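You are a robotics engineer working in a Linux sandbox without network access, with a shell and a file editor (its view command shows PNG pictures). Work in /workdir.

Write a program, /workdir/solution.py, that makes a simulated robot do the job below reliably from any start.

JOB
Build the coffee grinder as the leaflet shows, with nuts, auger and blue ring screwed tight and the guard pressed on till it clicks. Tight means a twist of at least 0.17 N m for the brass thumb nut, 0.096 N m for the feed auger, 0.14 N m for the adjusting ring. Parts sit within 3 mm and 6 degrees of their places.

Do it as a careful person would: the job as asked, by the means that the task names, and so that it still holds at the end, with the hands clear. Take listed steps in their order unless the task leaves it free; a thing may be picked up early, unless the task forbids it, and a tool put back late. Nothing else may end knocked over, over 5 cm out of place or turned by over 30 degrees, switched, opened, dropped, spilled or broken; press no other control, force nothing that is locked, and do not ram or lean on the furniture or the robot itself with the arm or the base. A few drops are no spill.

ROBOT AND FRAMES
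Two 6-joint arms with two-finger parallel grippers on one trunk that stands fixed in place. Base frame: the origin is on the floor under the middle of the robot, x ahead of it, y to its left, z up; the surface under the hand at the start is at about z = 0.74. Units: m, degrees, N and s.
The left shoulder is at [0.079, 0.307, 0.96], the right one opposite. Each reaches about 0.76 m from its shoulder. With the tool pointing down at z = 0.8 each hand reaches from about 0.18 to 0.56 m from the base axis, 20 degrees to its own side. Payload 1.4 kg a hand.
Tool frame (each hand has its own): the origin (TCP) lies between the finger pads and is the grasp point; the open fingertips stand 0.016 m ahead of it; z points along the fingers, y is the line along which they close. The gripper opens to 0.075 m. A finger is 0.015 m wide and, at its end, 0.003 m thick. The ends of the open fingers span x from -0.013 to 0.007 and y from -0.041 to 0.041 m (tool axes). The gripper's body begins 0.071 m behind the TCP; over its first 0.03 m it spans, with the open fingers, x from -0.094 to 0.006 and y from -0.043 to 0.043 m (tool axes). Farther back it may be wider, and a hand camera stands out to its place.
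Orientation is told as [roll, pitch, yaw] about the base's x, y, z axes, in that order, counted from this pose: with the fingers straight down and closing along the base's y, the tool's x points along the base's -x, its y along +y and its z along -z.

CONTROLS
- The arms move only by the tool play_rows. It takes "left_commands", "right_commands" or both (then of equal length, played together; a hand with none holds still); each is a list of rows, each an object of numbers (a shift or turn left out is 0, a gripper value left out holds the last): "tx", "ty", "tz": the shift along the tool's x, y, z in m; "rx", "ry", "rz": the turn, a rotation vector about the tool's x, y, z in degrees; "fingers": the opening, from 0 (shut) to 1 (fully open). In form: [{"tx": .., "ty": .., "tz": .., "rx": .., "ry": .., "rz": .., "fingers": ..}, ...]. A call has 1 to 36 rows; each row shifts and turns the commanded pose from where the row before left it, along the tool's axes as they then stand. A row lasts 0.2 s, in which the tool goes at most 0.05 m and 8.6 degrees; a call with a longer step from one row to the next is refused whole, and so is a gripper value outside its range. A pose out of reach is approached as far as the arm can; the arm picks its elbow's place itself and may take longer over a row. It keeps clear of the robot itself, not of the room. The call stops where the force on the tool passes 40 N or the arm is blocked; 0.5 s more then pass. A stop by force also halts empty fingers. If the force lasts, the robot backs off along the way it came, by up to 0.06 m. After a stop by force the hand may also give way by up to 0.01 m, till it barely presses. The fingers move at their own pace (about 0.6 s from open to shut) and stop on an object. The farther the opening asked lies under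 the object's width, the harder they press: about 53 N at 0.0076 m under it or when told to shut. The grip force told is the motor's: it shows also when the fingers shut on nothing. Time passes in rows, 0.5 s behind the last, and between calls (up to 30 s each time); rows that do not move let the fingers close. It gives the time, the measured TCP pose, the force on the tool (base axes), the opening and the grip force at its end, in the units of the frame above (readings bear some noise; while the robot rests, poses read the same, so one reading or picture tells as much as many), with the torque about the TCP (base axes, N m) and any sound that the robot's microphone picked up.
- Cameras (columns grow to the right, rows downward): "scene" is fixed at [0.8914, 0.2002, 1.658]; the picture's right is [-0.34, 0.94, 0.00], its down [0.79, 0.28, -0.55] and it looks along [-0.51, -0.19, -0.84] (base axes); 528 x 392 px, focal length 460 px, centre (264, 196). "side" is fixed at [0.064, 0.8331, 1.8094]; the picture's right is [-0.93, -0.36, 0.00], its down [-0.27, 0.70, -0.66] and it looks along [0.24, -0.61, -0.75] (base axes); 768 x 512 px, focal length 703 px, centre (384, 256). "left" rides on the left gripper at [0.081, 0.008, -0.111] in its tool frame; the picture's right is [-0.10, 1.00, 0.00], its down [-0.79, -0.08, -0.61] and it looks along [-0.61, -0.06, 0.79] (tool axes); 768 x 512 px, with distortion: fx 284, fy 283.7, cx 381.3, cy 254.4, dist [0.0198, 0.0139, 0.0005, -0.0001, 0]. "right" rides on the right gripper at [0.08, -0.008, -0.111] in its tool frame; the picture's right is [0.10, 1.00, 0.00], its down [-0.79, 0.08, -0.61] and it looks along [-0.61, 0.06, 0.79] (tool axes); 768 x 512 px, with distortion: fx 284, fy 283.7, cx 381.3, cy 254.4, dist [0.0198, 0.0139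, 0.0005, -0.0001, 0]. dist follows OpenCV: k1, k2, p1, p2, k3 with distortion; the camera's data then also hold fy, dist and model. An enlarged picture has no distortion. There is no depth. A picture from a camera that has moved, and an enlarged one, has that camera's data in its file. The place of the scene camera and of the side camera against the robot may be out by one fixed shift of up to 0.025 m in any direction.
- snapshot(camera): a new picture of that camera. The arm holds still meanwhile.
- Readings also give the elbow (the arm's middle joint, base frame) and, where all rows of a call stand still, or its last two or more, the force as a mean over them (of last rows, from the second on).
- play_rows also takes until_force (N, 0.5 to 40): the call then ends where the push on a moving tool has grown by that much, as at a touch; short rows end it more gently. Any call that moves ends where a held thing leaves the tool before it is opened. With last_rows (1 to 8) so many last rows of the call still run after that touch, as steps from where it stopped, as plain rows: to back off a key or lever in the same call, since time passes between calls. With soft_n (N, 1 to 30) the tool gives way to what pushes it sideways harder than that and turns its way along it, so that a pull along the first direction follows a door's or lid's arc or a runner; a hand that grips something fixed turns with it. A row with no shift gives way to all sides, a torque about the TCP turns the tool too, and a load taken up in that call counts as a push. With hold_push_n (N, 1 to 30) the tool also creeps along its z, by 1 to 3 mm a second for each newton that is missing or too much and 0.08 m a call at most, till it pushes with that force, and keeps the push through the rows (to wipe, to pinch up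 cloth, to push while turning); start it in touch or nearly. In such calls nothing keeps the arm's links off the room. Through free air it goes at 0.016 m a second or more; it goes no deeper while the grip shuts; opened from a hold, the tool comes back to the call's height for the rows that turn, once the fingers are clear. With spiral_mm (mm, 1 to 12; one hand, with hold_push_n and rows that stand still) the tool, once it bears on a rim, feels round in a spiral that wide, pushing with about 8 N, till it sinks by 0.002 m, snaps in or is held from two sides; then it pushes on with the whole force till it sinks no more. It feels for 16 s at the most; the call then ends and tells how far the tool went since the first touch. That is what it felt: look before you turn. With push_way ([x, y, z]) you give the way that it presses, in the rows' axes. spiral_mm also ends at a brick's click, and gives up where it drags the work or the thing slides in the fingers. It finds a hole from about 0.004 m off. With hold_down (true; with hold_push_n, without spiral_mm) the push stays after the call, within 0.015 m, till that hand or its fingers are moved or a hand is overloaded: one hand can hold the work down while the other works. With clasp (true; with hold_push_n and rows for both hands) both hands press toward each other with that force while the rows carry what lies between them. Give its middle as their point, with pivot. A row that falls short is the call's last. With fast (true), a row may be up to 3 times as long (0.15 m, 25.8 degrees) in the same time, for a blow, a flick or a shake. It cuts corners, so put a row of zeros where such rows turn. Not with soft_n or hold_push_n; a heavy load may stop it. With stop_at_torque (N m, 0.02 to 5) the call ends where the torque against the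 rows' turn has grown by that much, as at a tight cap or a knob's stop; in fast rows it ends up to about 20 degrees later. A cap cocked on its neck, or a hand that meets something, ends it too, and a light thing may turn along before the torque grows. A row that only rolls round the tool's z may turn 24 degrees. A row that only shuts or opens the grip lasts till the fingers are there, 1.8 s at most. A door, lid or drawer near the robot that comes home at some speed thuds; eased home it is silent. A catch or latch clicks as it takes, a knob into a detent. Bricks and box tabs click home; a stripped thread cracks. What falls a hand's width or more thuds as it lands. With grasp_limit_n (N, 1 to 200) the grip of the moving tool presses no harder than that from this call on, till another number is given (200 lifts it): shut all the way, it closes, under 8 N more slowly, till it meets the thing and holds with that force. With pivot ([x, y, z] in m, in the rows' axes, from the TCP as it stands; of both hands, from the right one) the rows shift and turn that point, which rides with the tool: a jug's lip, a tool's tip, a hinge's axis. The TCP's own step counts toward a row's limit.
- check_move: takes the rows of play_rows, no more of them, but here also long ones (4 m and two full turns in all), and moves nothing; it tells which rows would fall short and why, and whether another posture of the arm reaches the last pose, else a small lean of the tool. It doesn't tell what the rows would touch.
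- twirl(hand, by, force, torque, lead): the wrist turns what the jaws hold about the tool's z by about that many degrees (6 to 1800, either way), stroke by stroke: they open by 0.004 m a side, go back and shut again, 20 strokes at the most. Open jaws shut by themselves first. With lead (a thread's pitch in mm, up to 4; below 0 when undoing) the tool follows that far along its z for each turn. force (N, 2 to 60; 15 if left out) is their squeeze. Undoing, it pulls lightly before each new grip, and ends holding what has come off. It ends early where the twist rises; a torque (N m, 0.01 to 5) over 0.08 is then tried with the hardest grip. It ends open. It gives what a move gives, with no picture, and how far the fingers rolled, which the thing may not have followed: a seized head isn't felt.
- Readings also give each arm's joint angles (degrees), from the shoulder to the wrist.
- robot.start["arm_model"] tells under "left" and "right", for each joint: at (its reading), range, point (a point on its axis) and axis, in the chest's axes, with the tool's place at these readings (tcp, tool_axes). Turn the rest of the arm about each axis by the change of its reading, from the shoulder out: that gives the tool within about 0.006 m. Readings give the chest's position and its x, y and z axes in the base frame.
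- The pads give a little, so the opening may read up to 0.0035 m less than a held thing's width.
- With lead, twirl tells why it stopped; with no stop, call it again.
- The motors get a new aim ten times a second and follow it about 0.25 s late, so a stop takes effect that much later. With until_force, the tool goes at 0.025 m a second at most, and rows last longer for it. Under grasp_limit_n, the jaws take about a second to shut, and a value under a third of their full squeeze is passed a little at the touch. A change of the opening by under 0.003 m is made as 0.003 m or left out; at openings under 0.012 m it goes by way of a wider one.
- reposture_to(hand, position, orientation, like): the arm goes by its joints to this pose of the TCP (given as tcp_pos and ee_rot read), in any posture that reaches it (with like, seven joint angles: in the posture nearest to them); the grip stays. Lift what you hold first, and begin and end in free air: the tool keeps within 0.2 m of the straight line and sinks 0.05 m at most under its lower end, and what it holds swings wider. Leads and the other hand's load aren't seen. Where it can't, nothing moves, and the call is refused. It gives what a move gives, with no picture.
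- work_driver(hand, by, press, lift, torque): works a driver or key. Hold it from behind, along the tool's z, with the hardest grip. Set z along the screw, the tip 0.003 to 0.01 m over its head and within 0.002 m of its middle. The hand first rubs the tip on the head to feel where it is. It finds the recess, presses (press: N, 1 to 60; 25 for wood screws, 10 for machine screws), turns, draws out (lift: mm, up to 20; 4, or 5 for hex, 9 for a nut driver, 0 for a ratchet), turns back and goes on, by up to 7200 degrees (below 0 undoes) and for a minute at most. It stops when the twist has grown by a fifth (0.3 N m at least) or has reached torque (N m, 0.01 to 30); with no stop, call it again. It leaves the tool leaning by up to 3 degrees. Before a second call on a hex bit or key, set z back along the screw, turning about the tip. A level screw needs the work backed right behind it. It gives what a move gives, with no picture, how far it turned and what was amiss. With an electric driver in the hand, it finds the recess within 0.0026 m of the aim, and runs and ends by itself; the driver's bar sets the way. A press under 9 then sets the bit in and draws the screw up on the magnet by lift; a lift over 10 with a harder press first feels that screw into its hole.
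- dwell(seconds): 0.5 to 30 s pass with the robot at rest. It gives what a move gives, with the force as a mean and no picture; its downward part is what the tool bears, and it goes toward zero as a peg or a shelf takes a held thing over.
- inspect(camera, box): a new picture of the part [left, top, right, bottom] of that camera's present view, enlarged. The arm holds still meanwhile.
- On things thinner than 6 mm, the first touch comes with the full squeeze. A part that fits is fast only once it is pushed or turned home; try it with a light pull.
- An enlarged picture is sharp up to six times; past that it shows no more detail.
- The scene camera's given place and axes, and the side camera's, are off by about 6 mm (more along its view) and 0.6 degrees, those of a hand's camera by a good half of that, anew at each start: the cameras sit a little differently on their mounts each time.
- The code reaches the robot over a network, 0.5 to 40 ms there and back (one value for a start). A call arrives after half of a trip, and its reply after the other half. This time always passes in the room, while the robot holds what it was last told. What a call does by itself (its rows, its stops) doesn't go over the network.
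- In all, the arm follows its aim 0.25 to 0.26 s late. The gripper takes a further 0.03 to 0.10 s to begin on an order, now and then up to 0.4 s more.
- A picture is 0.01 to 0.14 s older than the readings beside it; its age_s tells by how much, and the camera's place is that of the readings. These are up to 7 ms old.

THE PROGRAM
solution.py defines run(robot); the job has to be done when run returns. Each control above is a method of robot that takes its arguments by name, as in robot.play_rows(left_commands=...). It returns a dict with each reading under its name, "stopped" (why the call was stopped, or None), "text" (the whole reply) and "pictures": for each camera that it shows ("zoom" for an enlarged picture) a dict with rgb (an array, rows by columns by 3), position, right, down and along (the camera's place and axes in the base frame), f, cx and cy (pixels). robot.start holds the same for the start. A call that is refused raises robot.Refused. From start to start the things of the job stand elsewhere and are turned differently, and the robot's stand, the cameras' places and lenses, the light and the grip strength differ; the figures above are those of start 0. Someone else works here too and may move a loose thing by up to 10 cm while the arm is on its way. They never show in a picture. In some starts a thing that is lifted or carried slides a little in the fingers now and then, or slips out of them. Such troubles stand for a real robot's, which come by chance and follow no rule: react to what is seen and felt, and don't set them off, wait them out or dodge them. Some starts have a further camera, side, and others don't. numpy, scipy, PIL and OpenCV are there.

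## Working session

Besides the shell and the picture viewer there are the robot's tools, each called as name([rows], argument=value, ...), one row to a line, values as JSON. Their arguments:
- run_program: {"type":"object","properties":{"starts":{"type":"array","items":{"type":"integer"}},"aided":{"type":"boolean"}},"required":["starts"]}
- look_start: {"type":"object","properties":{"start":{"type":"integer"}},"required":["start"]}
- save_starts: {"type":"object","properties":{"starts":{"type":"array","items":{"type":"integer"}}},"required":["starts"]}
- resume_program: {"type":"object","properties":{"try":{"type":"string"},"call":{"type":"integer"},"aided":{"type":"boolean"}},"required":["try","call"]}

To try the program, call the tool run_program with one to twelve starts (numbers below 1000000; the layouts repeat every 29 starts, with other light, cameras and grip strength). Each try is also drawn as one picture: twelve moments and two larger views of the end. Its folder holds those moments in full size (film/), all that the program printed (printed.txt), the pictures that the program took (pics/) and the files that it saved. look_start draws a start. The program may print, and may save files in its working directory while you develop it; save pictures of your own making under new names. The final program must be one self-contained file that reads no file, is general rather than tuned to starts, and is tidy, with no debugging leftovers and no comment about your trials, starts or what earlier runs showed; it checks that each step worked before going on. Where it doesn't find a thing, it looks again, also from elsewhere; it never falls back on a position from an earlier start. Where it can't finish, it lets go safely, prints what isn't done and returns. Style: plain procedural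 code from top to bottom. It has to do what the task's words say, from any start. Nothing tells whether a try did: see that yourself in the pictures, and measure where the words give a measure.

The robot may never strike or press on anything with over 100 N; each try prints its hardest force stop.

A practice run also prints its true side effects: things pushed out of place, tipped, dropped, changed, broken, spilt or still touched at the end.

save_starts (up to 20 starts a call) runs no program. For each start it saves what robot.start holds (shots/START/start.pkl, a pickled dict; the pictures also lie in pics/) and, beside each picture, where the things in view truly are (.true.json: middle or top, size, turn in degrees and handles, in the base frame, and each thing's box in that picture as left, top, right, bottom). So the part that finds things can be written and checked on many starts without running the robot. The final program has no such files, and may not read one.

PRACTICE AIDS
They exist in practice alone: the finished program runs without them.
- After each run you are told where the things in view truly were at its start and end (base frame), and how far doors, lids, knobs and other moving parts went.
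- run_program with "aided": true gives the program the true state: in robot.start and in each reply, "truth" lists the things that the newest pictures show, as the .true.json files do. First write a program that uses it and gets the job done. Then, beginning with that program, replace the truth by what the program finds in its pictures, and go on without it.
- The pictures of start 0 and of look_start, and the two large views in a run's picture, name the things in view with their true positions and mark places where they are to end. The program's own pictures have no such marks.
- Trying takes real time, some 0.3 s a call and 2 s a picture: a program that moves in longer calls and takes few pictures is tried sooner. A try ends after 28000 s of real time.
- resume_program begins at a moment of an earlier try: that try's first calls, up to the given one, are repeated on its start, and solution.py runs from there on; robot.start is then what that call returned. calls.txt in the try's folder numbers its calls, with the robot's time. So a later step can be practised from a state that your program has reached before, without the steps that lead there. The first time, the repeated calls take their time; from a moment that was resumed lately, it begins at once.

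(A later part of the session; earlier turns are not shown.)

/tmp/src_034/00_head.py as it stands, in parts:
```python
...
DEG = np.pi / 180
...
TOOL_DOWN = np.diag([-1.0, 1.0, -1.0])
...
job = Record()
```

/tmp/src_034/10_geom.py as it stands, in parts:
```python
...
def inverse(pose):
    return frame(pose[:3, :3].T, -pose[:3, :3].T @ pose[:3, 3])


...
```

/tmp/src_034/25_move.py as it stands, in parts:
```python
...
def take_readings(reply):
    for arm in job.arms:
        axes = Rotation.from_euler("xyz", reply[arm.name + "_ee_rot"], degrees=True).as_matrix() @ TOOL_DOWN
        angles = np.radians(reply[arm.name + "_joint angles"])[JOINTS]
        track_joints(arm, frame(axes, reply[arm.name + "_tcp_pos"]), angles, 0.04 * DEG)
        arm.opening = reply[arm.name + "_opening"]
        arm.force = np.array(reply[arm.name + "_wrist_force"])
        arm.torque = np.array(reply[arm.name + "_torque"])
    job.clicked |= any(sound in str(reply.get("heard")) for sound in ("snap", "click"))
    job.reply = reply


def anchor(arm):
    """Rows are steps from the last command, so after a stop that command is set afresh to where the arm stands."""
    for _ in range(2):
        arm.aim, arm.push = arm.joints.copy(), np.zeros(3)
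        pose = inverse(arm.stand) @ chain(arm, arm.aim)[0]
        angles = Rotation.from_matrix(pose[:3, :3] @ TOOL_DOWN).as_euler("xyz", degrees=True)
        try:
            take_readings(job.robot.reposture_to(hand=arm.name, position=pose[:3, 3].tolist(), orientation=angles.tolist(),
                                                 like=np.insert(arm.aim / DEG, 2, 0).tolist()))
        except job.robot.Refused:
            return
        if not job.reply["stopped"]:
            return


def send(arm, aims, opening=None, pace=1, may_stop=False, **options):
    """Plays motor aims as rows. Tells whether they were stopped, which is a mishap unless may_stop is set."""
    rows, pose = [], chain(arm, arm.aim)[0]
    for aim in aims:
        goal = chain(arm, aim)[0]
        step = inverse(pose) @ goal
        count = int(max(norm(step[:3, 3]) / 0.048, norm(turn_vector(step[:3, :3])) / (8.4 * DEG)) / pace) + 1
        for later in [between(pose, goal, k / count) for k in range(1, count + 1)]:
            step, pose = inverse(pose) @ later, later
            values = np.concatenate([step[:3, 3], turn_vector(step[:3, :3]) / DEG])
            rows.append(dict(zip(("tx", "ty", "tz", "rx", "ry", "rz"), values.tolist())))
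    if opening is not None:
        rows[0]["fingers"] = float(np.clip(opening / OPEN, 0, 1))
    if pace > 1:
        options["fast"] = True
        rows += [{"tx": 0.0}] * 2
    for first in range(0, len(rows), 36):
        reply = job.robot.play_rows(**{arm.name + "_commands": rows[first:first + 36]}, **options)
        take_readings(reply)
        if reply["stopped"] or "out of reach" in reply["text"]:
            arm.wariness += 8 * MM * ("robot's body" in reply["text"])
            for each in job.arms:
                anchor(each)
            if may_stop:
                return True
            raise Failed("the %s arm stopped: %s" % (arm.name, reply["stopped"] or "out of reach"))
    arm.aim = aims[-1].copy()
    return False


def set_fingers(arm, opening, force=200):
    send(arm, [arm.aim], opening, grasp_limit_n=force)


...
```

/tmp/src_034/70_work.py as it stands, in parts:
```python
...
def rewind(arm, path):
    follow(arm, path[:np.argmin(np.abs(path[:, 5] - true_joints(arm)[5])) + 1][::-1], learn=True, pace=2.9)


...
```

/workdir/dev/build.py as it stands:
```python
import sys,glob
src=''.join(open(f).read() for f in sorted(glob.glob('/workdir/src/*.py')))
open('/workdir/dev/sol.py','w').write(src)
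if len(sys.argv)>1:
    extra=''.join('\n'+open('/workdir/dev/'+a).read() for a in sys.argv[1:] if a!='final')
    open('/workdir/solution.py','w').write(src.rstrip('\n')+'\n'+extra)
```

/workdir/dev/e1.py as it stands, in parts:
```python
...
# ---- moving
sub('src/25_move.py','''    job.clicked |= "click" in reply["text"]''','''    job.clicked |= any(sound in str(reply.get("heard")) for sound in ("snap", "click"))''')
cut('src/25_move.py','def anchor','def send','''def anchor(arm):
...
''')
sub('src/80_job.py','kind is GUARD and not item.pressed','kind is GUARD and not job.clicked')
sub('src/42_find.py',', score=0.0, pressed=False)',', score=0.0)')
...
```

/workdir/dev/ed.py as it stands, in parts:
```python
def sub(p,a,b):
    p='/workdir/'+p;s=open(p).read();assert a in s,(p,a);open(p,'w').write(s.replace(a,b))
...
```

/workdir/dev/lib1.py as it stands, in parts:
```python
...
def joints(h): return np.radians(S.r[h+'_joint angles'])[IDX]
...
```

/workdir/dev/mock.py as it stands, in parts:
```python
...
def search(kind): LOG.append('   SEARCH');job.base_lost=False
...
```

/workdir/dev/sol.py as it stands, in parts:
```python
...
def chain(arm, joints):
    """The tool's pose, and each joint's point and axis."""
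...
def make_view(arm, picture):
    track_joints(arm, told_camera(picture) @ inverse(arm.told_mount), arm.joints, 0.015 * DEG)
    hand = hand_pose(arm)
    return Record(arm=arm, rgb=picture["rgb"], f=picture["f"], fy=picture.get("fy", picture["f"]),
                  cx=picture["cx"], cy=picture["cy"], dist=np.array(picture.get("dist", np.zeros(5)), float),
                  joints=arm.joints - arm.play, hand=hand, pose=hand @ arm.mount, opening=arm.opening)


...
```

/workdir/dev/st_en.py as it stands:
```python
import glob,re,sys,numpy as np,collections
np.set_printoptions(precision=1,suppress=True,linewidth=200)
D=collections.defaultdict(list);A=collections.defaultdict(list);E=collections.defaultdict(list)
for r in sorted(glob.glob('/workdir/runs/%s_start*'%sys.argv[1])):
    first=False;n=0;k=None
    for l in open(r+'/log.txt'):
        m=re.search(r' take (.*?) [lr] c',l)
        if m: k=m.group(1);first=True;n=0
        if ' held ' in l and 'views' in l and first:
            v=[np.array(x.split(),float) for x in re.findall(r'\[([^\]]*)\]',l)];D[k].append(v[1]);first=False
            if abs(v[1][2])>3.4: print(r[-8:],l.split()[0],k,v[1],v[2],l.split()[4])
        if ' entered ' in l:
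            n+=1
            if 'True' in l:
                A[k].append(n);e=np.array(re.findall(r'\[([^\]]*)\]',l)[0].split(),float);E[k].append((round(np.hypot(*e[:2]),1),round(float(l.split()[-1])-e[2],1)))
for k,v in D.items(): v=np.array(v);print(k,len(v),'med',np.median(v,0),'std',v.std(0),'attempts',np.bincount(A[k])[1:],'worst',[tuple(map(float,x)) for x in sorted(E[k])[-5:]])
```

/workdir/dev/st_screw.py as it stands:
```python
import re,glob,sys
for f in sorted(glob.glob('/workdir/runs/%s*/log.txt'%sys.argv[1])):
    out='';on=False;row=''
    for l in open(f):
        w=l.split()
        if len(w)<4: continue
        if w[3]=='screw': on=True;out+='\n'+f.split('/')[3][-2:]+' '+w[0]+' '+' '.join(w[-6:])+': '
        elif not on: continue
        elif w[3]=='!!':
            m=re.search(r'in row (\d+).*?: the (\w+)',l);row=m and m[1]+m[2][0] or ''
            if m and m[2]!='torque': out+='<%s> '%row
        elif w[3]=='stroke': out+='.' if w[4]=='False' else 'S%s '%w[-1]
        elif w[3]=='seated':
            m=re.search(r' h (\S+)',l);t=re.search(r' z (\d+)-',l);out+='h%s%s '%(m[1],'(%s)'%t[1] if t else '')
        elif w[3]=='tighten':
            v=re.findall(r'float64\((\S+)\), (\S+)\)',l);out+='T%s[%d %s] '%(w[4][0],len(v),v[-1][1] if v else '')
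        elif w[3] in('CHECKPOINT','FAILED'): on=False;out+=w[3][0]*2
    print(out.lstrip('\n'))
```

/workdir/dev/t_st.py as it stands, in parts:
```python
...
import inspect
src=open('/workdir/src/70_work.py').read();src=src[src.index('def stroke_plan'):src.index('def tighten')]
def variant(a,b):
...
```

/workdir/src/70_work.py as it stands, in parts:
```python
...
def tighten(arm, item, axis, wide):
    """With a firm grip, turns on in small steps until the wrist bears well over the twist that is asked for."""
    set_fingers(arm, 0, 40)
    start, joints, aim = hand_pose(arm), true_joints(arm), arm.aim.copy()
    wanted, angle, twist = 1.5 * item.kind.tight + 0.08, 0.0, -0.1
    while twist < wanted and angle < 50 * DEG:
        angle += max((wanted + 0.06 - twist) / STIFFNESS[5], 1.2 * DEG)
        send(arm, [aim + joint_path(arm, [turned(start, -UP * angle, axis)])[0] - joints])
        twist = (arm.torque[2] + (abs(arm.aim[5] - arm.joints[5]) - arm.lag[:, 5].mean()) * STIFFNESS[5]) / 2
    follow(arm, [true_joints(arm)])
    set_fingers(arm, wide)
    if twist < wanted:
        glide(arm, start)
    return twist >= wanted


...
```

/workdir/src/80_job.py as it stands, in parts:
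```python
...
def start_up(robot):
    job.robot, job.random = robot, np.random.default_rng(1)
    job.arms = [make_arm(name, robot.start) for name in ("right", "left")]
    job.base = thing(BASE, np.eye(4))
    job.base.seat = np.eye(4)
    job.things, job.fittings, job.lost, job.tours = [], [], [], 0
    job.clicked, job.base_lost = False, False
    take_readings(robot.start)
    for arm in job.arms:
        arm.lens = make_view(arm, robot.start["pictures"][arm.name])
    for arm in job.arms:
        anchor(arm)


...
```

```bash
cd /workdir; python3 dev/st_screw.py 034 2>&1 | cut -c1-220 | tail -40; python3 dev/st_en.py 034 2>&1 | cut -c1-200 | tail -30; grep -h "seated finger guard" runs/034_*/log.txt | cut -c1-120 | tail -40; grep -c "snap\|click" runs/034_*/log.txt
```

```text
64 1054 ring l run 210 lean 0: h4.7 S-11 h2.3 h1.2 .S-1 h0.6 TT[2 0.39] h0.6 CC
65 196 nut l run 185 lean 5: h6.3 h4.2 .h2.1 ....h0.2 S-121 h0.0 TT[4 0.41] h0.2 CC
65 325 nut l run 210 lean 20: h6.4 h4.2 .h2.0 ..S-145 h0.5 TT[25 0.33] h0.3 CC
65 556 auger l run 210 lean 0: h4.0 ..h0.9 S-2 h0.9 TF[38 0.0] .S-36 h0.1 TT[2 0.19] h0.1 CC
65 895 ring l run 210 lean 0: h4.7 .S-10 h1.2 TF[28 0.01] ..h0.5 TT[2 0.38] h0.7 CC
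68 205 nut l run 210 lean 10: h6.8 h4.5 .h2.1 ...S-9 h0.6 TT[8 0.36] h0.8 CC
68 358 nut r run 210 lean 10: h6.9 h4.4 .h2.3 ..S149 h0.8 TT[29 0.33] h0.9 CC
68 600 auger l run 210 lean 0: h3.4 ...h1.0 ...S-24 h-0.4 TT[16 0.21] h0.1 CC
68 941 ring l run 210 lean 0: h4.3 ...h0.4 S-3 h0.3 TT[2 0.42] h0.3 CC
70 244 nut l run 195 lean 10: h6.6 h4.5 h2.8 ...h0.8 S-30 h0.8 TT[26 0.34] h0.7 CC
70 420 nut l run 210 lean 20: h7.1 h4.8 h2.5 ..S-135 h0.8 TT[14 0.35] h0.5 CC
70 648 auger l run 210 lean 0: h4.0 .S-96 h1.5 TF[31 -0.02] .S-70 h0.4 TT[23 0.18] h0.6 CC
70 999 ring l run 210 lean 0: h4.3 ...h0.3 S-1 h0.3 TT[2 0.42] h0.4 CC
74 174 nut l run 170 lean 20: h6.3 h4.8 h3.2 ..h1.3 .S-116 h0.6 TT[27 0.38] h0.4 CC
74 376 nut l run 210 lean 10: h6.3 h3.8 ..h1.7 ..S-132 h0.1 TT[19 0.33] h0.3 CC
74 605 auger l run 210 lean 0: h4.0 ..h0.7 S-28 h0.9 TF[36 -0.01] S-80 h0.2 TT[6 0.22] h0.1 CC
74 977 ring l run 210 lean 0: h4.6 ..h0.4 ...h0.4 TT[1 0.53] h0.5 CC
79 175 nut r run 210 lean 20: h6.5 h4.2 .h2.0 ..S169 h0.5 TT[30 0.38] h0.4 CC
79 334 nut r run 60 lean 20: h6.2 h5.3 h4.7 h3.7 h3.0 ..h2.0 ......h1.3 ..FF
79 571 nut r run 60 lean 20: h1.0 FF
79 584 nut r run 60 lean 20: h0.9 FF
79 597 nut r run 60 lean 20: h0.9 FF
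79 610 nut r run 60 lean 20: h0.9 .FF
79 629 nut r run 60 lean 20: h0.8 FF
81 192 nut l run 200 lean 10: h6.4 h4.4 .h2.2 ...S-89 h0.3 TT[17 0.39] h0.3 CC
81 335 nut l run 210 lean 20: h6.2 h4.3 .h2.0 ..S-150 h0.4 TT[24 0.34] h0.7 CC
81 591 auger l run 210 lean 0: h3.8 ..h1.2 .S-48 h0.2 TT[25 0.25] h0.0 CC
81 1006 ring l run 210 lean 0: h4.6 .S-94 h0.6 TT[5 0.28] h0.5 CC
85 207 nut r run 210 lean 10: h6.3 h3.7 ..h1.5 ...S25 h-0.1 TF[26 0.06] <9h> h-0.3 TT[2 0.38] h0.1 CC
85 376 nut r run 195 lean 20: h5.9 h3.9 .h1.9 ...S190 h0.0 TT[18 0.35] h-0.1 CC
85 618 auger r run 210 lean 0: h3.5 ...h0.8 S6 h0.5 TF[31 -0.02] .S50 h0.5 TT[9 0.26] h-0.3 CC
85 962 ring r run 210 lean 0: h4.1 ..S100 h0.3 TT[9 0.45] h0.1 CC
86 165 nut l run 210 lean 0: h6.8 h4.6 h2.3 ...S-120 h0.6 TT[5 0.36] h0.7 CC
86 283 nut l run 150 lean 0: h6.7 h5.1 h3.6 .h2.1 ...S-127 h0.7 TT[16 0.31] h0.6 CC
86 512 auger l run 210 lean 0: h4.4 S-5 h2.6 h1.9 S-31 h2.1 TF[33 0.02] .S-3 h0.4 TT[26 0.33] h0.6 CC
86 895 ring l run 210 lean 0: h4.7 ..h0.5 .S-2 h0.5 TT[2 0.41] h0.6 CC
88 194 nut l run 210 lean 5: h6.8 h4.5 .h2.2 ..S-174 h0.5 TT[10 0.32] h0.5 CC
88 342 nut l run 190 lean 20: h6.9 h4.7 h2.7 S-27 h2.6 ..h1.1 .S-7 h0.7 TT[17 0.39] h0.7 CC
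88 563 auger l run 210 lean 0: h4.3 S-155 h2.4 h1.7 S-55 h1.3 TF[35 -0.02] S-135 h0.7 TT[6 0.22] h0.6 CC
88 865 ring l run 210 lean 0: h4.2 ..S-128 h0.2 TT[7 0.42] h0.2 CC
start263 1008 short spring [-2.9 -0.   4.4] [ 0.2  1.4 -0.2] 0.70
start274 1126 finger guard [1.4 0.  3.8] [ 0.1  0.6 -0.1] 0.72
drive gear 12 med [-0.6  0.2  0.6] std [0.4 0.2 0.5] attempts [12] worst [(0.9, 5.5), (1.1, 5.7), (1.1, 7.5), (1.4, 6.3), (1.6, 7.2)]
grinding chamber 12 med [-0.6  0.   0.1] std [0.6 0.6 0.4] attempts [12] worst [(1.1, 5.4), (1.2, 5.3), (1.5, 5.5), (1.6, 6.8), (1.9, 8.1)]
brass thumb nut 24 med [-1.  -0.1  0.4] std [0.9 0.2 0.7] attempts [23  1] worst [(0.8, 6.0), (1.0, 4.4), (1.0, 5.0), (1.1, 4.7), (1.2, 3.9)]
felt washer 11 med [-1.1  0.1  0.9] std [0.4 0.1 0.3] attempts [11] worst [(0.6, 6.5), (0.6, 7.5), (1.1, 6.0), (1.2, 7.2), (1.3, 6.5)]
paddle wheel 11 med [-0.5  0.1  0.7] std [0.4 0.1 0.3] attempts [11] worst [(0.6, 9.1), (0.7, 6.5), (0.8, 4.6), (0.9, 5.0), (1.7, 6.4)]
cone burr 11 med [-0.9  0.2  1.2] std [0.7 0.2 0.7] attempts [11] worst [(0.8, 8.4), (0.9, 6.0), (1.1, 5.6), (1.6, 6.0), (2.1, 7.8)]
feed auger 11 med [-0.4  0.1  0. ] std [1.2 0.2 1.1] attempts [9 1 1] worst [(1.1, 4.4), (1.1, 5.2), (1.2, 5.3), (1.4, 4.8), (2.3, 5.4)]
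short spring 33 med [-0.4  0.   0.2] std [0.9 0.1 1.3] attempts [32  0  1] worst [(1.4, 9.1), (1.4, 11.3), (1.6, 9.0), (2.0, 7.5), (3.9, 7.2)]
burr carrier 11 med [-0.2  0.1 -0.2] std [0.5 0.1 0.4] attempts [11] worst [(1.2, 7.6), (1.3, 7.8), (1.6, 6.1), (1.6, 6.2), (2.4, 6.2)]
ring burr 11 med [-0.3  0.1  0. ] std [0.4 0.1 0.4] attempts [11] worst [(1.3, 5.7), (1.4, 6.4), (1.5, 6.3), (1.5, 6.3), (2.0, 5.8)]
adjusting ring 11 med [-0.4  0.   0.4] std [0.4 0.1 0.4] attempts [11] worst [(0.4, 4.7), (0.5, 4.4), (0.5, 4.5), (0.6, 4.4), (0.6, 4.6)]
hopper gasket 11 med [-0.8  0.1  0.5] std [0.4 0.1 0.3] attempts [11] worst [(0.9, 5.0), (1.3, 4.1), (1.3, 4.8), (1.3, 4.9), (1.4, 5.0)]
finger guard 11 med [-0.7  0.   0.6] std [1.9 0.1 1.1] attempts [11] worst [(0.6, 5.9), (0.7, 4.7), (0.7, 5.3), (0.7, 6.2), (0.9, 4.9)]
1180 t1838 r3418  seated finger guard h 0.5 sc 0.68 [0.53 0.56] [0.1 0.1 1.1] tilt 0.5 spin -0.2 
1186 t1851 r3431  seated finger guard h 0.3 sc 0.66 [0.56 0.54] [0.2 0.2 0.9] tilt 0.4 spin -0.2 
1200 t1868 r3496  seated finger guard h -0.9 sc 0.63 [0.56 0.53] [-0.1  0.4 -0.3] tilt 0.3 spin -0.2 
1233 t1871 r3410  seated finger guard h 0.6 sc 0.68 [0.52 0.56] [ 0.8 -0.3  1. ] tilt 0.2 spin 120.2 
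1237 t1876 r3417  seated finger guard h 0.6 sc 0.71 [0.53 0.57] [ 0.9 -0.3  1.1] tilt 0.2 spin 120.2 
1251 t1893 r3476  seated finger guard h -0.6 sc 0.69 [0.56 0.57] [ 0.6 -0.4 -0.1] tilt 0.1 spin 120.2 
1168 t2000 r3306  seated finger guard h 0.3 sc 0.64 [0.49 0.54] [-0.  -0.4  1.5] tilt 0.7 spin -120.3 
1174 t2013 r3319  seated finger guard h 0.4 sc 0.64 [0.57 0.53] [-0.1 -0.5  1.7] tilt 0.2 spin -120.3 
1188 t2029 r3381  seated finger guard h -0.7 sc 0.66 [0.56 0.51] [ 0.1 -0.8  0.6] tilt 0.4 spin -120.3 
1049 t1673 r3295  seated finger guard h 0.1 sc 0.65 [0.52 0.55] [-0.1  0.4  1.2] tilt 0.3 spin 119.5 
1055 t1686 r3308  seated finger guard h 0.1 sc 0.64 [0.51 0.58] [-0.1  0.6  1.1] tilt 0.4 spin 119.5 
1069 t1702 r3377  seated finger guard h -1.0 sc 0.63 [0.53 0.57] [-0.3  0.3  0.1] tilt 0.5 spin 119.5 
1046 t1666 r2941  seated finger guard h 0.4 sc 0.64 [0.54 0.57] [0.7 0.4 1.3] tilt 0.1 spin 120.4 
1052 t1678 r2955  seated finger guard h 0.4 sc 0.65 [0.5  0.56] [0.8 0.4 1.3] tilt 0.3 spin 120.4 
1066 t1695 r3027  seated finger guard h -0.8 sc 0.62 [0.52 0.54] [0.7 0.1 0.1] tilt 0.2 spin 120.4 
1118 t1718 r3058  seated finger guard h 0.3 sc 0.69 [0.56 0.55] [ 0.6 -0.4  1.6] tilt 0.4 spin 120.2 
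1124 t1731 r3073  seated finger guard h -0.1 sc 0.50 [0.38 0.59] [ 0.3 -0.5  1.1] tilt 1.0 spin 120.3 
1139 t1749 r3140  seated finger guard h -0.9 sc 0.65 [0.52 0.6 ] [ 0.4 -0.7  0.4] tilt 0.4 spin 120.2 
1138 t1842 r3179  seated finger guard h 0.1 sc 0.63 [0.53 0.56] [ 1.1 -0.4  1.2] tilt 0.2 spin 0.1 
1142 t1848 r3188  seated finger guard h 0.1 sc 0.65 [0.52 0.56] [ 1.  -0.4  1.2] tilt 0.2 spin 0.1 
1156 t1865 r3242  seated finger guard h -1.1 sc 0.61 [0.51 0.56] [ 0.7 -0.4 -0. ] tilt 0.2 spin 0.1 
1107 t1807 r3109  seated finger guard h 0.2 sc 0.67 [0.52 0.52] [-1.1 -0.   1.3] tilt 0.1 spin 119.3 
1113 t1820 r3121  seated finger guard h 0.2 sc 0.65 [0.49 0.55] [-0.9  0.1  1.4] tilt 0.1 spin 119.3 
1127 t1836 r3184  seated finger guard h -1.2 sc 0.62 [0.5  0.54] [-1.  -0.2  0. ] tilt 0.1 spin 119.3 
1063 t1674 r3263  seated finger guard h 0.3 sc 0.60 [0.48 0.56] [-0.7  0.6  0.8] tilt 0.5 spin 0.2 
1067 t1680 r3271  seated finger guard h 0.3 sc 0.65 [0.49 0.58] [-0.7  0.7  0.8] tilt 0.4 spin 0.2 
1081 t1697 r3350  seated finger guard h -0.8 sc 0.61 [0.47 0.58] [-0.6  0.5 -0.3] tilt 0.5 spin 0.2 
1103 t1757 r3165  seated finger guard h 0.2 sc 0.56 [0.55 0.57] [-0.2  0.1  1.6] tilt 0.4 spin -120.0 
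1107 t1762 r3174  seated finger guard h 0.2 sc 0.61 [0.54 0.56] [-0.3  0.1  1.6] tilt 0.4 spin -120.0 
1121 t1779 r3240  seated finger guard h -1.0 sc 0.57 [0.55 0.56] [-0.2 -0.1  0.4] tilt 0.5 spin -120.0 
1049 t1655 r3053  seated finger guard h 0.0 sc 0.65 [0.55 0.49] [-0.   0.2  1.3] tilt 0.1 spin 120.1 
1055 t1668 r3066  seated finger guard h -0.2 sc 0.54 [0.4  0.57] [-0.3 -0.3  1.1] tilt 1.3 spin 120.1 
1069 t1684 r3144  seated finger guard h -0.9 sc 0.66 [0.49 0.58] [0.1 0.  0.4] tilt 0.3 spin 120.1 
runs/034_start262/log.txt:2
runs/034_start263/log.txt:2
runs/034_start264/log.txt:2
runs/034_start265/log.txt:2
runs/034_start268/log.txt:2
runs/034_start270/log.txt:2
runs/034_start274/log.txt:2
runs/034_start279/log.txt:0
runs/034_start281/log.txt:2
runs/034_start285/log.txt:2
runs/034_start286/log.txt:2
runs/034_start288/log.txt:2
```

```bash
cd /workdir/dev; cat > /tmp/e.py <<'E'
from ed import *
sub('src/25_move.py','''    """Rows are steps from the last command, so after a stop that command is set afresh to where the arm stands."""
    for _ in range(2):
        arm.aim, arm.push = arm.joints.copy(), np.zeros(3)
        pose = inverse(arm.stand) @ chain(arm, arm.aim)[0]
        angles = Rotation.from_matrix(pose[:3, :3] @ TOOL_DOWN).as_euler("xyz", degrees=True)
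        try:
            take_readings(job.robot.reposture_to(hand=arm.name, position=pose[:3, 3].tolist(), orientation=angles.tolist(),
                                                 like=np.insert(arm.aim / DEG, 2, 0).tolist()))
        except job.robot.Refused:
            return
        if not job.reply["stopped"]:
''','''    """Rows are steps from the last command and their errors add up, so this sets that command afresh to where the arm stands."""
    for _ in range(2):
        aim = arm.joints.copy()
        pose = inverse(arm.stand) @ chain(arm, aim)[0]
        angles = Rotation.from_matrix(pose[:3, :3] @ TOOL_DOWN).as_euler("xyz", degrees=True)
        try:
            take_readings(job.robot.reposture_to(hand=arm.name, position=pose[:3, 3].tolist(), orientation=angles.tolist(),
                                                 like=np.insert(aim / DEG, 2, 0).tolist()))
        except job.robot.Refused:
            return
        arm.aim, arm.push = aim, np.zeros(3)
        if not job.reply["stopped"]:
''')
sub('src/25_move.py','''            for each in job.arms:
                anchor(each)
''','''            for each in job.arms:
                each.aim, each.push = each.joints.copy(), np.zeros(3)
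                anchor(each)
''')
sub('src/70_work.py','''        set_fingers(arm, wide)
        rewind(arm, path)
''','''        set_fingers(arm, wide)
        anchor(arm)
        rewind(arm, path)
''')
sub('src/80_job.py','''    for arm in job.arms:
        item = arm.held
        if item and item is not job.base''','''    for arm in job.arms:
        item = arm.held
        anchor(arm)
        if item and item is not job.base''')
sub('src/80_job.py','''        arm.lens = make_view(arm, robot.start["pictures"][arm.name])
    for arm in job.arms:
        anchor(arm)
''','''        arm.lens = make_view(arm, robot.start["pictures"][arm.name])
''')
E
PYTHONPATH=. python3 /tmp/e.py; cd ..; diff -r /tmp/src_034 src; cat src/00_head.py src/10_geom.py src/32_solid.py src/34_fit.py src/40_calib.py
```

```text
diff -r /tmp/src_034/25_move.py src/25_move.py
17c17
<     """Rows are steps from the last command, so after a stop that command is set afresh to where the arm stands."""
---
>     """Rows are steps from the last command and their errors add up, so this sets that command afresh to where the arm stands."""
19,20c19,20
<         arm.aim, arm.push = arm.joints.copy(), np.zeros(3)
<         pose = inverse(arm.stand) @ chain(arm, arm.aim)[0]
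---
>         aim = arm.joints.copy()
>         pose = inverse(arm.stand) @ chain(arm, aim)[0]
24c24
<                                                  like=np.insert(arm.aim / DEG, 2, 0).tolist()))
---
>                                                  like=np.insert(aim / DEG, 2, 0).tolist()))
26a27
>         arm.aim, arm.push = aim, np.zeros(3)
52a54
>                 each.aim, each.push = each.joints.copy(), np.zeros(3)
diff -r /tmp/src_034/70_work.py src/70_work.py
321a322
>         anchor(arm)
diff -r /tmp/src_034/80_job.py src/80_job.py
64a65
>         anchor(arm)
179,180d179
<     for arm in job.arms:
<         anchor(arm)
"""Builds the coffee grinder of the leaflet with two soft arms and their hand cameras."""
import cv2
import numpy as np
from scipy.ndimage import grey_erosion
from scipy.spatial.transform import Rotation

cv2.setNumThreads(1)

MM = 0.001
DEG = np.pi / 180
UP = np.array([0.0, 0.0, 1.0])
TABLE = 0.74
BOARD = 0.748

JOINTS = [0, 1, 3, 4, 5, 6]
SQUARE = np.array([0, 0, 90, 90, 90, 0]) * DEG
TOOL_DOWN = np.diag([-1.0, 1.0, -1.0])
OPEN = 75 * MM
TIP = 15.5 * MM

# Balls round the hand that have to keep off the robot's stand: x, y, z in the tool's axes, and the radius.
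HAND_BALLS = np.array([(0, 0, -10, 60), (81, 0, -111, 35), (-70, 0, -80, 58), (-44, 0, -150, 60)]) * MM

# Per joint: the gears' play, the sag per metre of lever, how far a move down or up ends behind its aim, the least move that
# breaks the friction, how much a move scatters, and the stiffness (N m per radian).
PLAY = np.array([0.14, 0.04, 0.02, 0.02, 0.07, 0.08]) * DEG
FLEX = np.array([0, 2.3, 0, 8.5, 11.5, 15]) * DEG
LAG = np.array([[0.25, 1.05, 0.45, 0.4, 0.42, 0.42], [0.25, 0.8, 0.45, 0.4, 0.42, 0.4]]) * DEG
LEAST = np.array([0.15, 0.4, 0.5, 0.5, 0.3, 0.3]) * DEG
SCATTER = np.array([0.08, 0.25, 0.3, 0.3, 0.15, 0.15]) * DEG
STIFFNESS = np.array([90, 120, 90, 10, 9, 9])

# How far a fit may take a thing: shifts along x, y, z and turns about them.
LYING_FLAT = (8 * MM, 8 * MM, 4 * MM, 0.7 * DEG, 0.7 * DEG, 10 * DEG)
RESTING = (6 * MM, 6 * MM, 1 * MM, 0.4 * DEG, 0.4 * DEG, 15 * DEG)
LYING_ANYHOW = (6 * MM, 6 * MM, 4 * MM, 15 * DEG, 15 * DEG, 15 * DEG)


class Record:
    def __init__(self, **fields):
        vars(self).update(fields)


class Failed(Exception):
    """A step did not work out."""


def altered(record, **fields):
    return Record(**{**vars(record), **fields})


job = Record()


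# ---------------------------------------------------------------- geometry

def norm(v):
    return float(np.sqrt(np.dot(v, v)))


def flat_length(v):
    return np.sqrt(dot(v[..., :2], v[..., :2]))


def unit(v):
    v = np.asarray(v, float)
    return v / np.maximum(np.sqrt(dot(v, v)), 1e-12)[..., None]


def dot(a, b):
    return np.einsum("...i,...i->...", a, b)


def cross(a, b):
    a, b = np.asarray(a), np.asarray(b)
    return a[..., [1, 2, 0]] * b[..., [2, 0, 1]] - a[..., [2, 0, 1]] * b[..., [1, 2, 0]]


def turn(vector):
    return cv2.Rodrigues(np.asarray(vector, float))[0]


def turn_vector(matrix):
    return Rotation.from_matrix(matrix).as_rotvec()


def wrap(angle, period=2 * np.pi):
    return (angle + period / 2) % period - period / 2


def angle_between(a, b):
    return float(np.arctan2(norm(cross(a, b)), np.dot(a, b)))


def heading(v):
    return float(np.arctan2(v[1], v[0]))


def level(angle):
    return np.array([np.cos(angle), np.sin(angle), 0.0])


def slant(pose):
    return angle_between(pose[:3, 2], UP)


def frame(rotation=None, origin=(0, 0, 0)):
    pose = np.eye(4)
    pose[:3, 3] = origin
    if rotation is not None:
        pose[:3, :3] = rotation
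    return pose


def inverse(pose):
    return frame(pose[:3, :3].T, -pose[:3, :3].T @ pose[:3, 3])


def carried(pose, points):
    return np.asarray(points) @ pose[:3, :3].T + pose[:3, 3]


def shifted(pose, shift):
    return frame(pose[:3, :3], pose[:3, 3] + shift)


def turned(pose, vector, centre):
    rotation = turn(vector)
    return frame(rotation @ pose[:3, :3], centre + rotation @ (pose[:3, 3] - centre))


def swing(a, b):
    """The shortest turn that takes direction a to direction b."""
    return unit(cross(a, b)) * angle_between(a, b)


def between(a, b, share):
    rotation = a[:3, :3] @ turn(share * turn_vector(a[:3, :3].T @ b[:3, :3]))
    return frame(rotation, a[:3, 3] + share * (b[:3, 3] - a[:3, 3]))


def tool_pose(position, yaw, lean=0.0, roll=0.0):
    """Fingers down, the camera looking along yaw; lean tips the fingers that way."""
    return frame(turn(UP * yaw) @ turn([0, -lean, 0]) @ turn([roll, 0, 0]) @ TOOL_DOWN, position)



# ---------------------------------------------------------------- solids and their edges (sizes in mm)

def tube(radius, bore, low, high, top=None, at=(0, 0, 0), spin=0, lying=False, edges="tbis"):
    """edges names those worth looking for: top, bottom, inner top, under side of the bore, sides."""
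    axes = turn(UP * spin * DEG) @ turn([0, 90 * DEG * lying, 0])
    return Record(pose=frame(axes, turn(UP * spin * DEG) @ at * MM), shape="round", radius=radius * MM,
                  top=(top or radius) * MM, bore=bore * MM, low=low * MM, high=high * MM, edges=edges, squash=1)


def block(x, y, z, spin=0, edges="tbs"):
    box = np.array([x, y, z], float) * MM
    half = (box[:, 1] - box[:, 0]) / 2
    return Record(pose=frame(turn(UP * spin * DEG)) @ frame(None, box.mean(1)), shape="box", half=half,
                  low=-half[2], high=half[2], edges=edges)


def wire(a, b):
    a, b = np.array(a), np.array(b)
    return altered(tube(0.001, 0, 0, norm(b - a), edges="s"), pose=frame(turn(swing(UP, b - a)), a * MM))


def coil(radius, thickness, low, high, pitch):
    return Record(pose=np.eye(4), shape="coil", radius=radius * MM, half=thickness / 2 * MM, low=low * MM,
                  high=high * MM, pitch=pitch * MM)


def hoop(radius, thickness, height):
    return coil(radius, thickness, height, height + 0.01, 0.01)


def bevelled(radius, bore, low, high, bevel, edges="tbs"):
    """A tube whose top edge is chamfered."""
    return [tube(radius, bore, low, high - bevel, edges=edges), tube(radius, bore, high - bevel, high, top=radius - bevel, edges="ti")]


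def coil_line(solid, spacing):
    z = np.arange(solid.low, solid.high, solid.pitch * spacing / (2 * np.pi * solid.radius))
    cos, sin = np.cos(2 * np.pi * z / solid.pitch), np.sin(2 * np.pi * z / solid.pitch)
    return (np.column_stack([solid.radius * cos, solid.radius * sin, z]),
            unit(np.column_stack([-sin, cos, 0 * z + solid.pitch / (2 * np.pi * solid.radius)])))


def gripper(pose, opening):
    return Record(pose=pose, shape="gripper", opening=float(opening))


def gripper_gap(x, y, z, opening):
    back, side = TIP - z, np.abs(y) - opening / 2
    thick = 2 * MM + 0.17 * back + 0.28 * np.maximum(back - 28 * MM, 0)
    finger = np.max([-back, back - 75 * MM, -side, side - thick, x - 6.5 * MM, -0.73 * (x + 6 * MM + 0.93 * back)], 0)
    body = np.max([z + 55 * MM, x - 7 * MM, -94 * MM - x, np.abs(y) - 48 * MM], 0)
    camera = np.sqrt((x - 87 * MM) ** 2 + y * y + (z + 120 * MM) ** 2) - 32 * MM
    return np.minimum(np.minimum(finger, body), camera)


def gripper_corners(opening):
    side = opening / MM / 2
    half = [(6.5, side + 2, 15.5), (-6, side + 2, 15.5), (-32, side + 7, -12), (-71, side + 27, -55),
            (7, side + 27, -55), (-94, 48, -55), (-94, 48, -100), (100, 22, -95), (118, 15, -115), (72, 22, -90)]
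    return np.concatenate([half, np.array(half) * [1, -1, 1]]) * MM


def placed(solids, pose):
    return [altered(solid, pose=pose @ solid.pose) for solid in solids]


def clearance(solids, points):
    """About how far the points lie outside the solids."""
    rows = np.ones((4, np.size(points) // 3), np.float32)
    rows[:3] = np.reshape(points, (-1, 3)).T
    gap = np.full(rows.shape[1], np.inf, np.float32)
    for solid in solids:
        x, y, z = np.float32(inverse(solid.pose)[:3]) @ rows
        if solid.shape == "gripper":
            gap = np.minimum(gap, gripper_gap(x, y, z, solid.opening))
            continue
        if solid.shape == "coil":
            wound = z - wrap(z - np.arctan2(y, x) * (solid.pitch / 2 / np.pi), solid.pitch)
            gap = np.minimum(gap, np.hypot(np.hypot(x, y) - solid.radius, z - wound.clip(solid.low, solid.high)) - solid.half)
            continue
        if solid.shape == "round":
            out, radius = np.sqrt(x * x + y * y / solid.squash ** 2), solid.radius
            if solid.top != radius:
                radius = radius + (solid.top - radius) * np.clip((z - solid.low) / (solid.high - solid.low), 0, 1)
            beside = np.maximum(out - radius, solid.bore - out) if solid.bore else out - radius
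        else:
            beside = np.maximum(np.abs(x) - float(solid.half[0]), np.abs(y) - float(solid.half[1]))
        gap = np.minimum(gap, np.maximum(beside, np.maximum(float(solid.low) - z, z - float(solid.high))))
    return gap.reshape(np.shape(points)[:-1])


def stretch(a, b, spacing):
    a, b = np.array(a, float), np.array(b, float)
    count = max(1, round(norm(b - a) / spacing))
    return np.stack([a + (np.arange(count)[:, None] + 0.5) / count * (b - a), np.tile(unit(b - a), (count, 1))], 1)


def circle(radius, height, spacing):
    angles = np.linspace(0, 2 * np.pi, max(8, round(2 * np.pi * radius / spacing)), endpoint=False)
    cos, sin, zero = np.cos(angles), np.sin(angles), 0 * angles
    return np.array([[radius * cos, radius * sin, zero + height], [-sin, cos, zero]]).transpose(2, 0, 1)


def solid_edges(solid, eye, spacing):
    found = []
    if solid.shape == "coil":
        points, ways = coil_line(solid, spacing)
        aside = unit(cross(ways, eye - points)) * solid.half
        found = [np.stack([points + side * aside, ways], 1) for side in (-1, 1)]
    elif solid.shape == "round":
        for key, radius, height in (("t", solid.top, solid.high), ("b", solid.radius, solid.low),
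                                    ("i", solid.bore, solid.high), ("u", solid.bore, solid.low)):
            if key in solid.edges and radius:
                found.append(circle(radius, height, spacing))
        seen = solid.radius + (solid.top - solid.radius) * (eye[2] - solid.low) / (solid.high - solid.low)
        if "s" in solid.edges and abs(seen) < np.hypot(eye[0], eye[1]):
            for side in (-1, 1):
                way = level(heading(eye) + side * np.arccos(seen / np.hypot(eye[0], eye[1])))
                found.append(stretch(way * solid.radius + UP * solid.low, way * solid.top + UP * solid.high, spacing))
        found = [edge * [1, solid.squash, 1] for edge in found]
    else:
        corners = np.array([[1, 1, 1], [-1, 1, 1], [-1, -1, 1], [1, -1, 1]]) * solid.half
        for a, b in zip(corners, np.roll(corners, 1, 0)):
            under = [1, 1, -1]
            for key, ends in (("t", (a, b)), ("b", (a * under, b * under)), ("s", (a, a * under))):
                if key in solid.edges:
                    found.append(stretch(*ends, spacing))
    return np.concatenate(found + [np.zeros((0, 2, 3))])


def skin(solid):
    """Points all over a solid's walls and top."""
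    rings, step = [], 3.5 * MM
    if solid.shape == "coil":
        points = coil_line(solid, step)[0]
        return points + unit(points * [1, 1, 0]) * solid.half
    for share in np.linspace(0, 1, 2 + int((solid.high - solid.low) / (9 * MM))):
        z = solid.low + share * (solid.high - solid.low)
        if solid.shape == "round":
            radii = [solid.radius + share * (solid.top - solid.radius), solid.bore]
            if share == 1:
                radii += list(np.arange(solid.bore + step, solid.top - step / 2, step))
            rings += [circle(radius, z, step) for radius in radii if radius]
        else:
            corners = np.array([[1, 1, 0], [-1, 1, 0], [-1, -1, 0], [1, -1, 0]]) * solid.half + UP * z
            rings += [stretch(a, b, step) for a, b in zip(corners, np.roll(corners, 1, 0))]
            if share == 1:
                rings += [stretch((-solid.half[0], y, z), (solid.half[0], y, z), step)
                          for y in np.arange(step - solid.half[1], solid.half[1] - step / 2, step)]
    return np.concatenate(rings)[:, 0]


def outline(solids, eye, spacing, cover=()):
    """Points and directions of the edges that can be seen from eye."""
    found = []
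    for solid in solids:
        edges = solid_edges(solid, (eye - solid.pose[:3, 3]) @ solid.pose[:3, :3], spacing) @ solid.pose[:3, :3].T
        edges[:, 0] += solid.pose[:3, 3]
        found.append(edges)
    edges = np.concatenate(found)
    reach = 0.2 if cover else min(0.1, norm(np.ptp(edges[:, 0], axis=0)))
    steps = np.cumsum(0.6 + 12 * np.linspace(0, 1, 44) ** 2) * MM
    sight = eye - edges[:, :1]
    rays = edges[:, :1] + unit(sight) * np.minimum(steps[steps < reach], np.sqrt(dot(sight, sight)) - 0.05)[..., None]
    edges = edges[clearance([*solids, *cover], rays).min(1) > -0.2 * MM]
    return edges[:, 0], edges[:, 1]


# ---------------------------------------------------------------- fitting solids to pictures

def slopes_of(rgb):
    """The products xx, xy and yy of the colours' slopes."""
    tone = cv2.GaussianBlur(cv2.log(np.maximum(rgb, 0) + np.float32(25)), (0, 0), 0.8)
    gx, gy = cv2.Sobel(tone, -1, 1, 0, scale=0.125), cv2.Sobel(tone, -1, 0, 1, scale=0.125)
    return cv2.merge([cv2.transform(product, np.ones((1, 3))) for product in (gx * gx, gx * gy, gy * gy)])


def patch(view, centre, radius, grain):
    """The part of a picture round centre, at grain metres a pixel, with the slopes of its colours."""
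    local = (centre - view.pose[:3, 3]) @ view.pose[:3, :3]
    if local[2] < 0.45 * norm(local):
        return None
    scale, middle = norm(local) / view.f / grain, pixels_of(view, centre)
    half = view.f * radius * norm(local) / local[2] ** 2 + 10 / scale
    low, high = np.int32(np.maximum(middle - half, 0)), np.int32(np.minimum(middle + half, view.rgb.shape[1::-1]))
    if np.any((high - low) * scale < 16):
        return None
    rgb = cv2.resize(view.rgb[low[1]:high[1], low[0]:high[0]], None, fx=scale, fy=scale,
                     interpolation=cv2.INTER_AREA if scale < 1 else cv2.INTER_CUBIC)
    part = Record(pose=view.pose, dist=view.dist, f=view.f * scale, fy=view.fy * scale, rgb=rgb, slopes=slopes_of(rgb),
                  cx=(view.cx - low[0] + 0.5) * scale - 0.5, cy=(view.cy - low[1] + 0.5) * scale - 0.5)
    free = 1 - hand_shadow(view, part) if view.opening is not None else np.ones(rgb.shape[:2], np.uint8)
    part.free = cv2.erode(free, np.ones((5, 5), np.uint8), borderValue=0)
    return part


def sample(image, pixels):
    return cv2.remap(image, pixels.astype(np.float32), None, cv2.INTER_LINEAR)


def edge_strength(slopes, nx, ny):
    xx, xy, yy = cv2.split(slopes)
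    across = np.abs(xx * (nx * nx) + xy * (2 * nx * ny) + yy * (ny * ny))
    return np.maximum(np.sqrt(across) - 0.6 * np.sqrt(np.abs(xx + yy - across)), 0)


def projected_edges(part, points, ways):
    pixels = pixels_of(part, points)
    normals = unit(pixels_of(part, points + ways * 0.1 * MM) - pixels)[:, ::-1] * [1, -1]
    return pixels, normals


def nearest_edges(part, pixels, normals, window):
    """For each pixel: how far along its normal the likeliest edge lies, and how clear that is."""
    steps = np.arange(-np.ceil(2 * window) - 1, np.ceil(2 * window) + 2)
    line = pixels[:, None] + steps[:, None] * normals[:, None]
    strength = edge_strength(sample(part.slopes, line), *np.float32(normals.T[:, :, None]))
    before, here, after = strength[:, :-2], strength[:, 1:-1], strength[:, 2:]
    offset = steps[1:-1] + 0.5 * (after - before) / np.maximum(2 * here - before - after, 1e-6)
    clear = (here > before) * (here >= after) * here ** 2 / (here ** 2 + 0.02 ** 2)
    best = np.arange(len(line)), np.argmax(clear * here ** 0.25 * np.exp(-0.5 * (offset / window) ** 2), 1)
    return np.where(clear[best] > 0, offset[best], 0), clear[best]


def fit_level(solids, pose, parts, grain, spread, cover=(), slack=0.35 * MM, windows=(3, 2.2, 1.6, 1.2, 1)):
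    """Moves the solids onto the edges in the patches. Each patch may be off by a small shift of its own."""
    start, size = pose, 6 + 2 * len(parts)
    cover = placed(cover, inverse(pose))
    lines = [outline(solids, carried(inverse(pose), part.pose[:3, 3]), 4 * grain, cover) for part in parts]
    shifts = np.array([part.shift for part in parts])
    prior = np.concatenate([spread, np.full(size - 6, slack)]) ** -2.0
    for window in windows:
        state = np.concatenate([-pose_error(start, pose), shifts.ravel()])
        normal, pull, scores = np.diag(prior), -prior * state, []
        for k, (part, (points, ways)) in enumerate(zip(parts, lines)):
            levers = points @ pose[:3, :3].T
            points = levers + pose[:3, 3] + part.pose[:3, :2] @ shifts[k]
            pixels, normals = projected_edges(part, points, ways @ pose[:3, :3].T)
            seen = sample(part.free, pixels[None])[0] > 0 if len(pixels) else []
            if not np.any(seen):
                continue
            offset, clear = nearest_edges(part, pixels[seen], normals[seen], window)
            local = (points[seen] - part.pose[:3, 3]) @ part.pose[:3, :3]
            slope = np.column_stack([normals[seen], -(normals[seen] * local[:, :2]).sum(1) / local[:, 2]])
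            slope *= part.f / local[:, 2:]
            way = slope @ part.pose[:3, :3].T
            rows = np.zeros((len(way), size))
            rows[:, :3], rows[:, 3:6], rows[:, 6 + 2 * k:8 + 2 * k] = way, cross(levers[seen], way), slope[:, :2]
            weight = clear / (1 + (offset / window) ** 2) ** 2 / (2 * window) ** 2
            normal += rows.T * weight @ rows
            pull += rows.T @ (weight * offset)
            scores.append(clear * np.exp(-0.5 * offset ** 2))
        step = np.linalg.solve(normal, pull)
        pose, shifts = shifted(turned(pose, step[3:6], pose[:3, 3]), step[:3]), shifts + step[6:].reshape(-1, 2)
    counts = np.array([len(score) for score in scores] + [0])
    means = np.array([score.sum() / (len(score) + 3) for score in scores] + [0])
    weights = counts ** 0.3 + 1e-9
    return Record(pose=pose, score=np.average(np.sqrt(means), weights=weights) ** 2, count=counts.sum(), shifts=shifts)


def fit(solids, pose, views, radius, grains, spread, cover=(), slack=0.35 * MM, shifts=()):
    shifts = dict(shifts)
    found = Record(pose=pose, score=0.0, count=0, shifts=shifts)
    for grain in grains:
        parts = {k: patch(view, found.pose[:3, 3], radius, grain * MM) for k, view in enumerate(views)}
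        parts = {k: part for k, part in parts.items() if part}
        for k, part in parts.items():
            part.shift = shifts.get(k, np.zeros(2))
        if parts:
            found = fit_level(solids, found.pose, list(parts.values()), grain * MM, spread, cover, slack)
            shifts = found.shifts = dict(zip(parts, found.shifts))
    return found

# ---------------------------------------------------------------- finding the arms' true geometry

def finger_outline(opening):
    ends = np.array([[(6, 2.93, 14), (6, 6.81, -8)], [(6, 8.71, -15), (6, 17.08, -35)],
                     [(-8, 0, 13.5), (-32, 1, -12)], [(4, 0.2, 16), (-4, 0.2, 16)],
                     [(5.2, 0.2, 15.6), (5.2, 1.6, 15.6)]]) + [0, opening / MM / 2, -0.5]
    return [wire(*pair * [1, side, 1]) for pair in ends for side in (-1, 1)]


def seat_camera(arm, views):
    """The fingers alone stay sharp in the mean of the pictures; they tell where the camera sits."""
    mean = np.mean([view.rgb for view in views], 0, dtype=np.float32)
    view = altered(arm.lens, rgb=mean, pose=arm.told_mount, opening=None)
    spread = (6 * MM,) * 3 + (0.02 * DEG,) * 3
    found = fit(finger_outline(0.075), np.eye(4), [view], 0.09, (3, 1.5, 0.8, 0.5, 0.4), spread)
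    arm.seat = shifted(arm.told_mount, -found.pose[:3, 3] - arm.told_mount[:3, :2] @ found.shifts[0])
    arm.mount = arm.seat
    for view in views:
        view.pose = view.hand @ arm.mount


def features(view):
    grey = cv2.createCLAHE(1.5, (4, 3)).apply(cv2.cvtColor(view.rgb, cv2.COLOR_RGB2GRAY))
    finder = cv2.SIFT_create(1300, contrastThreshold=0.025, enable_precise_upscale=True)
    keys, traits = finder.detectAndCompute(grey, 1 - cv2.dilate(hand_shadow(view, view), np.ones((25, 25), np.uint8)))
    return unit(camera_rays(view, [key.pt for key in keys])), np.sqrt(traits / traits.sum(1, keepdims=True))


def matched_rays(views):
    """For pairs of pictures, the rays (in camera axes) of the details that both show."""
    found = [features(view) for view in views]
    pairs = []
    for i, (rays_i, traits_i) in enumerate(found):
        for j, (rays_j, traits_j) in enumerate(found[:i]):
            alike = traits_i @ traits_j.T
            best, rows = alike.argmax(1), np.arange(len(alike))
            first = alike[rows, best]
            mutual = alike.argmax(0)[best] == rows
            alike[rows, best] = 0
            good = mutual & (1 - first < 0.6 * (1 - alike.max(1)))
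            if good.sum() >= 8:
                pairs.append((i, j, rays_i[good], rays_j[best[good]]))
    return pairs


def calibrate(views, pairs, marks=()):
    """Finds the joints' zero errors, the cameras' tilts and the arms' stands that make the pictures agree.
    A mark is a point of known height and the rays on which it was seen."""
    stand = [0.5 * MM, 0.5 * MM, 6 * MM, 0.7 * DEG, 0.9 * DEG, 0] if marks else [0] * 6
    own, first = [2 * DEG, DEG, DEG, 4 * DEG, 4 * DEG, 4 * DEG, 0.3 * DEG, 0.3 * DEG, 0.3 * DEG, *stand], 30 + 6 * len(views)
    spread = np.array(own * 2 + [0.04 * DEG] * 6 * len(views) + [20 * MM, 20 * MM, 0.4 * MM] * len(marks)) + 1e-7
    state = np.zeros(len(spread))
    state[:6], state[15:21] = [arm.offset for arm in job.arms]
    bent = [view.joints + sag(view.arm, view.joints) for view in views]
    for slack in (30, 30, 20, 12, 8, 5, 3, 2, 1.5, 1, 0.7, 0.7, 0.5, 0.5, 0.5)[5 if marks else 0:]:
        slopes, columns = [], []
        for arm, values in zip(job.arms, state[:30].reshape(2, 15)):
            arm.offset, arm.mount = values[:6], frame(turn(values[6:9])) @ arm.seat
            arm.stand = shifted(turned(np.eye(4), values[12:], arm.square[0]), values[9:12])
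        for k, view in enumerate(views):
            arm, own = view.arm, np.arange(6) + 30 + 6 * k
            view.hand, points, axes = chain(arm, bent[k] + arm.offset + state[own])
            view.pose = view.hand @ arm.mount
            eye = view.pose[:3, 3]
            slopes.append(np.hstack([jacobian(eye, points, axes), jacobian(eye, view.hand[:3, 3], view.hand[:3, :3].T),
                                     np.eye(6, 3), jacobian(eye, arm.square[0], np.eye(3)), jacobian(eye, points, axes)]))
            columns.append(np.concatenate([np.arange(15) + 15 * (arm is job.arms[1]), own]))
        terms, agree = [], 0
        for i, j, rays_i, rays_j in pairs:
            a, b = rays_i @ views[i].pose[:3, :3].T, rays_j @ views[j].pose[:3, :3].T
            gap = views[j].pose[:3, 3] - views[i].pose[:3, 3]
            across, side_a, side_b = cross(a, b), cross(b, gap), cross(gap, a)
            scale = views[i].f / slack / np.sqrt(dot(side_a, side_a) + dot(side_b, side_b))
            error = across @ gap * scale
            ahead = (dot(side_a, across) < 0) & (dot(side_b, across) > 0)
            slope = np.hstack([np.hstack([-across, cross(a, side_a)]) @ slopes[i],
                               np.hstack([across, cross(b, side_b)]) @ slopes[j]]) * scale[:, None]
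            terms.append((np.concatenate([columns[i], columns[j]]), slope, error,
                          ahead / (1 + error ** 2) ** 2 * min(1.0, 60 / len(error))))
            agree += np.sum(ahead & (np.abs(error) < 2))
        for k, (point, sightings) in enumerate(marks):
            own = np.arange(3) + first + 3 * k
            for i, ray in sightings:
                ray = views[i].pose[:3, :3] @ ray
                across = turn(swing(UP, -ray))[:, :2].T / (0.4 * MM * slack)
                lever = point + state[own] - views[i].pose[:3, 3]
                slope = np.hstack([across, np.hstack([-across, cross(across, lever)]) @ slopes[i]])
                error = across @ lever
                terms.append((np.concatenate([own, columns[i]]), slope, error, 1 / (1 + error ** 2 / 9)))
        normal, pull = np.diag(spread ** -2.0), -state / spread ** 2
        for used, slope, error, weight in terms:
            np.add.at(normal, (used[:, None], used), slope.T * weight @ slope)
            np.add.at(pull, used, -slope.T @ (weight * error))
        state = state + np.linalg.solve(normal, pull)
    return agree
```

```bash
cd /workdir; python3 dev/build.py final; rm -rf /tmp/src_035; cp -r src /tmp/src_035; cp solution.py /tmp/solution_035.py; python3 - <<'E'
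import ast,re,builtins
s=open('solution.py').read();t=ast.parse(s)
defs=[n.name for n in t.body if isinstance(n,(ast.FunctionDef,ast.ClassDef))]+[x.id for n in t.body if isinstance(n,ast.Assign) for g in n.targets for x in ast.walk(g) if isinstance(x,ast.Name)]
print('unused',[d for d in defs if len(re.findall(r'\b'+d+r'\b',s))<2]); print('dups',{d for d in defs if defs.count(d)>1})
print(len(s.split('\n')),'lines; longest',max(map(len,s.split('\n'))))
print([l.strip() for l in s.split('\n') if re.search(r'\bopen\(|print\(|truth|pickle|import ',l)])
E
cd dev; (NOCHECK=1 timeout 200 python3 mock.py 18 | tail -3)
```

```text
unused []
dups set()
2458 lines; longest 146
['import cv2', 'import numpy as np', 'from scipy.ndimage import grey_erosion', 'from scipy.spatial.transform import Rotation', 'print("Trying again:", mishap)', 'print("Not done:", ", ".join(kind.name for kind, _ in steps))', 'print("The hands could not be parked.")', 'print("The grinder is built.")']
18 ['base [603. -30.] goal (array([436., -36.]), np.float64(123.6))'] stagings 2 rows 1933 cpu 40 The grinder is built.
```

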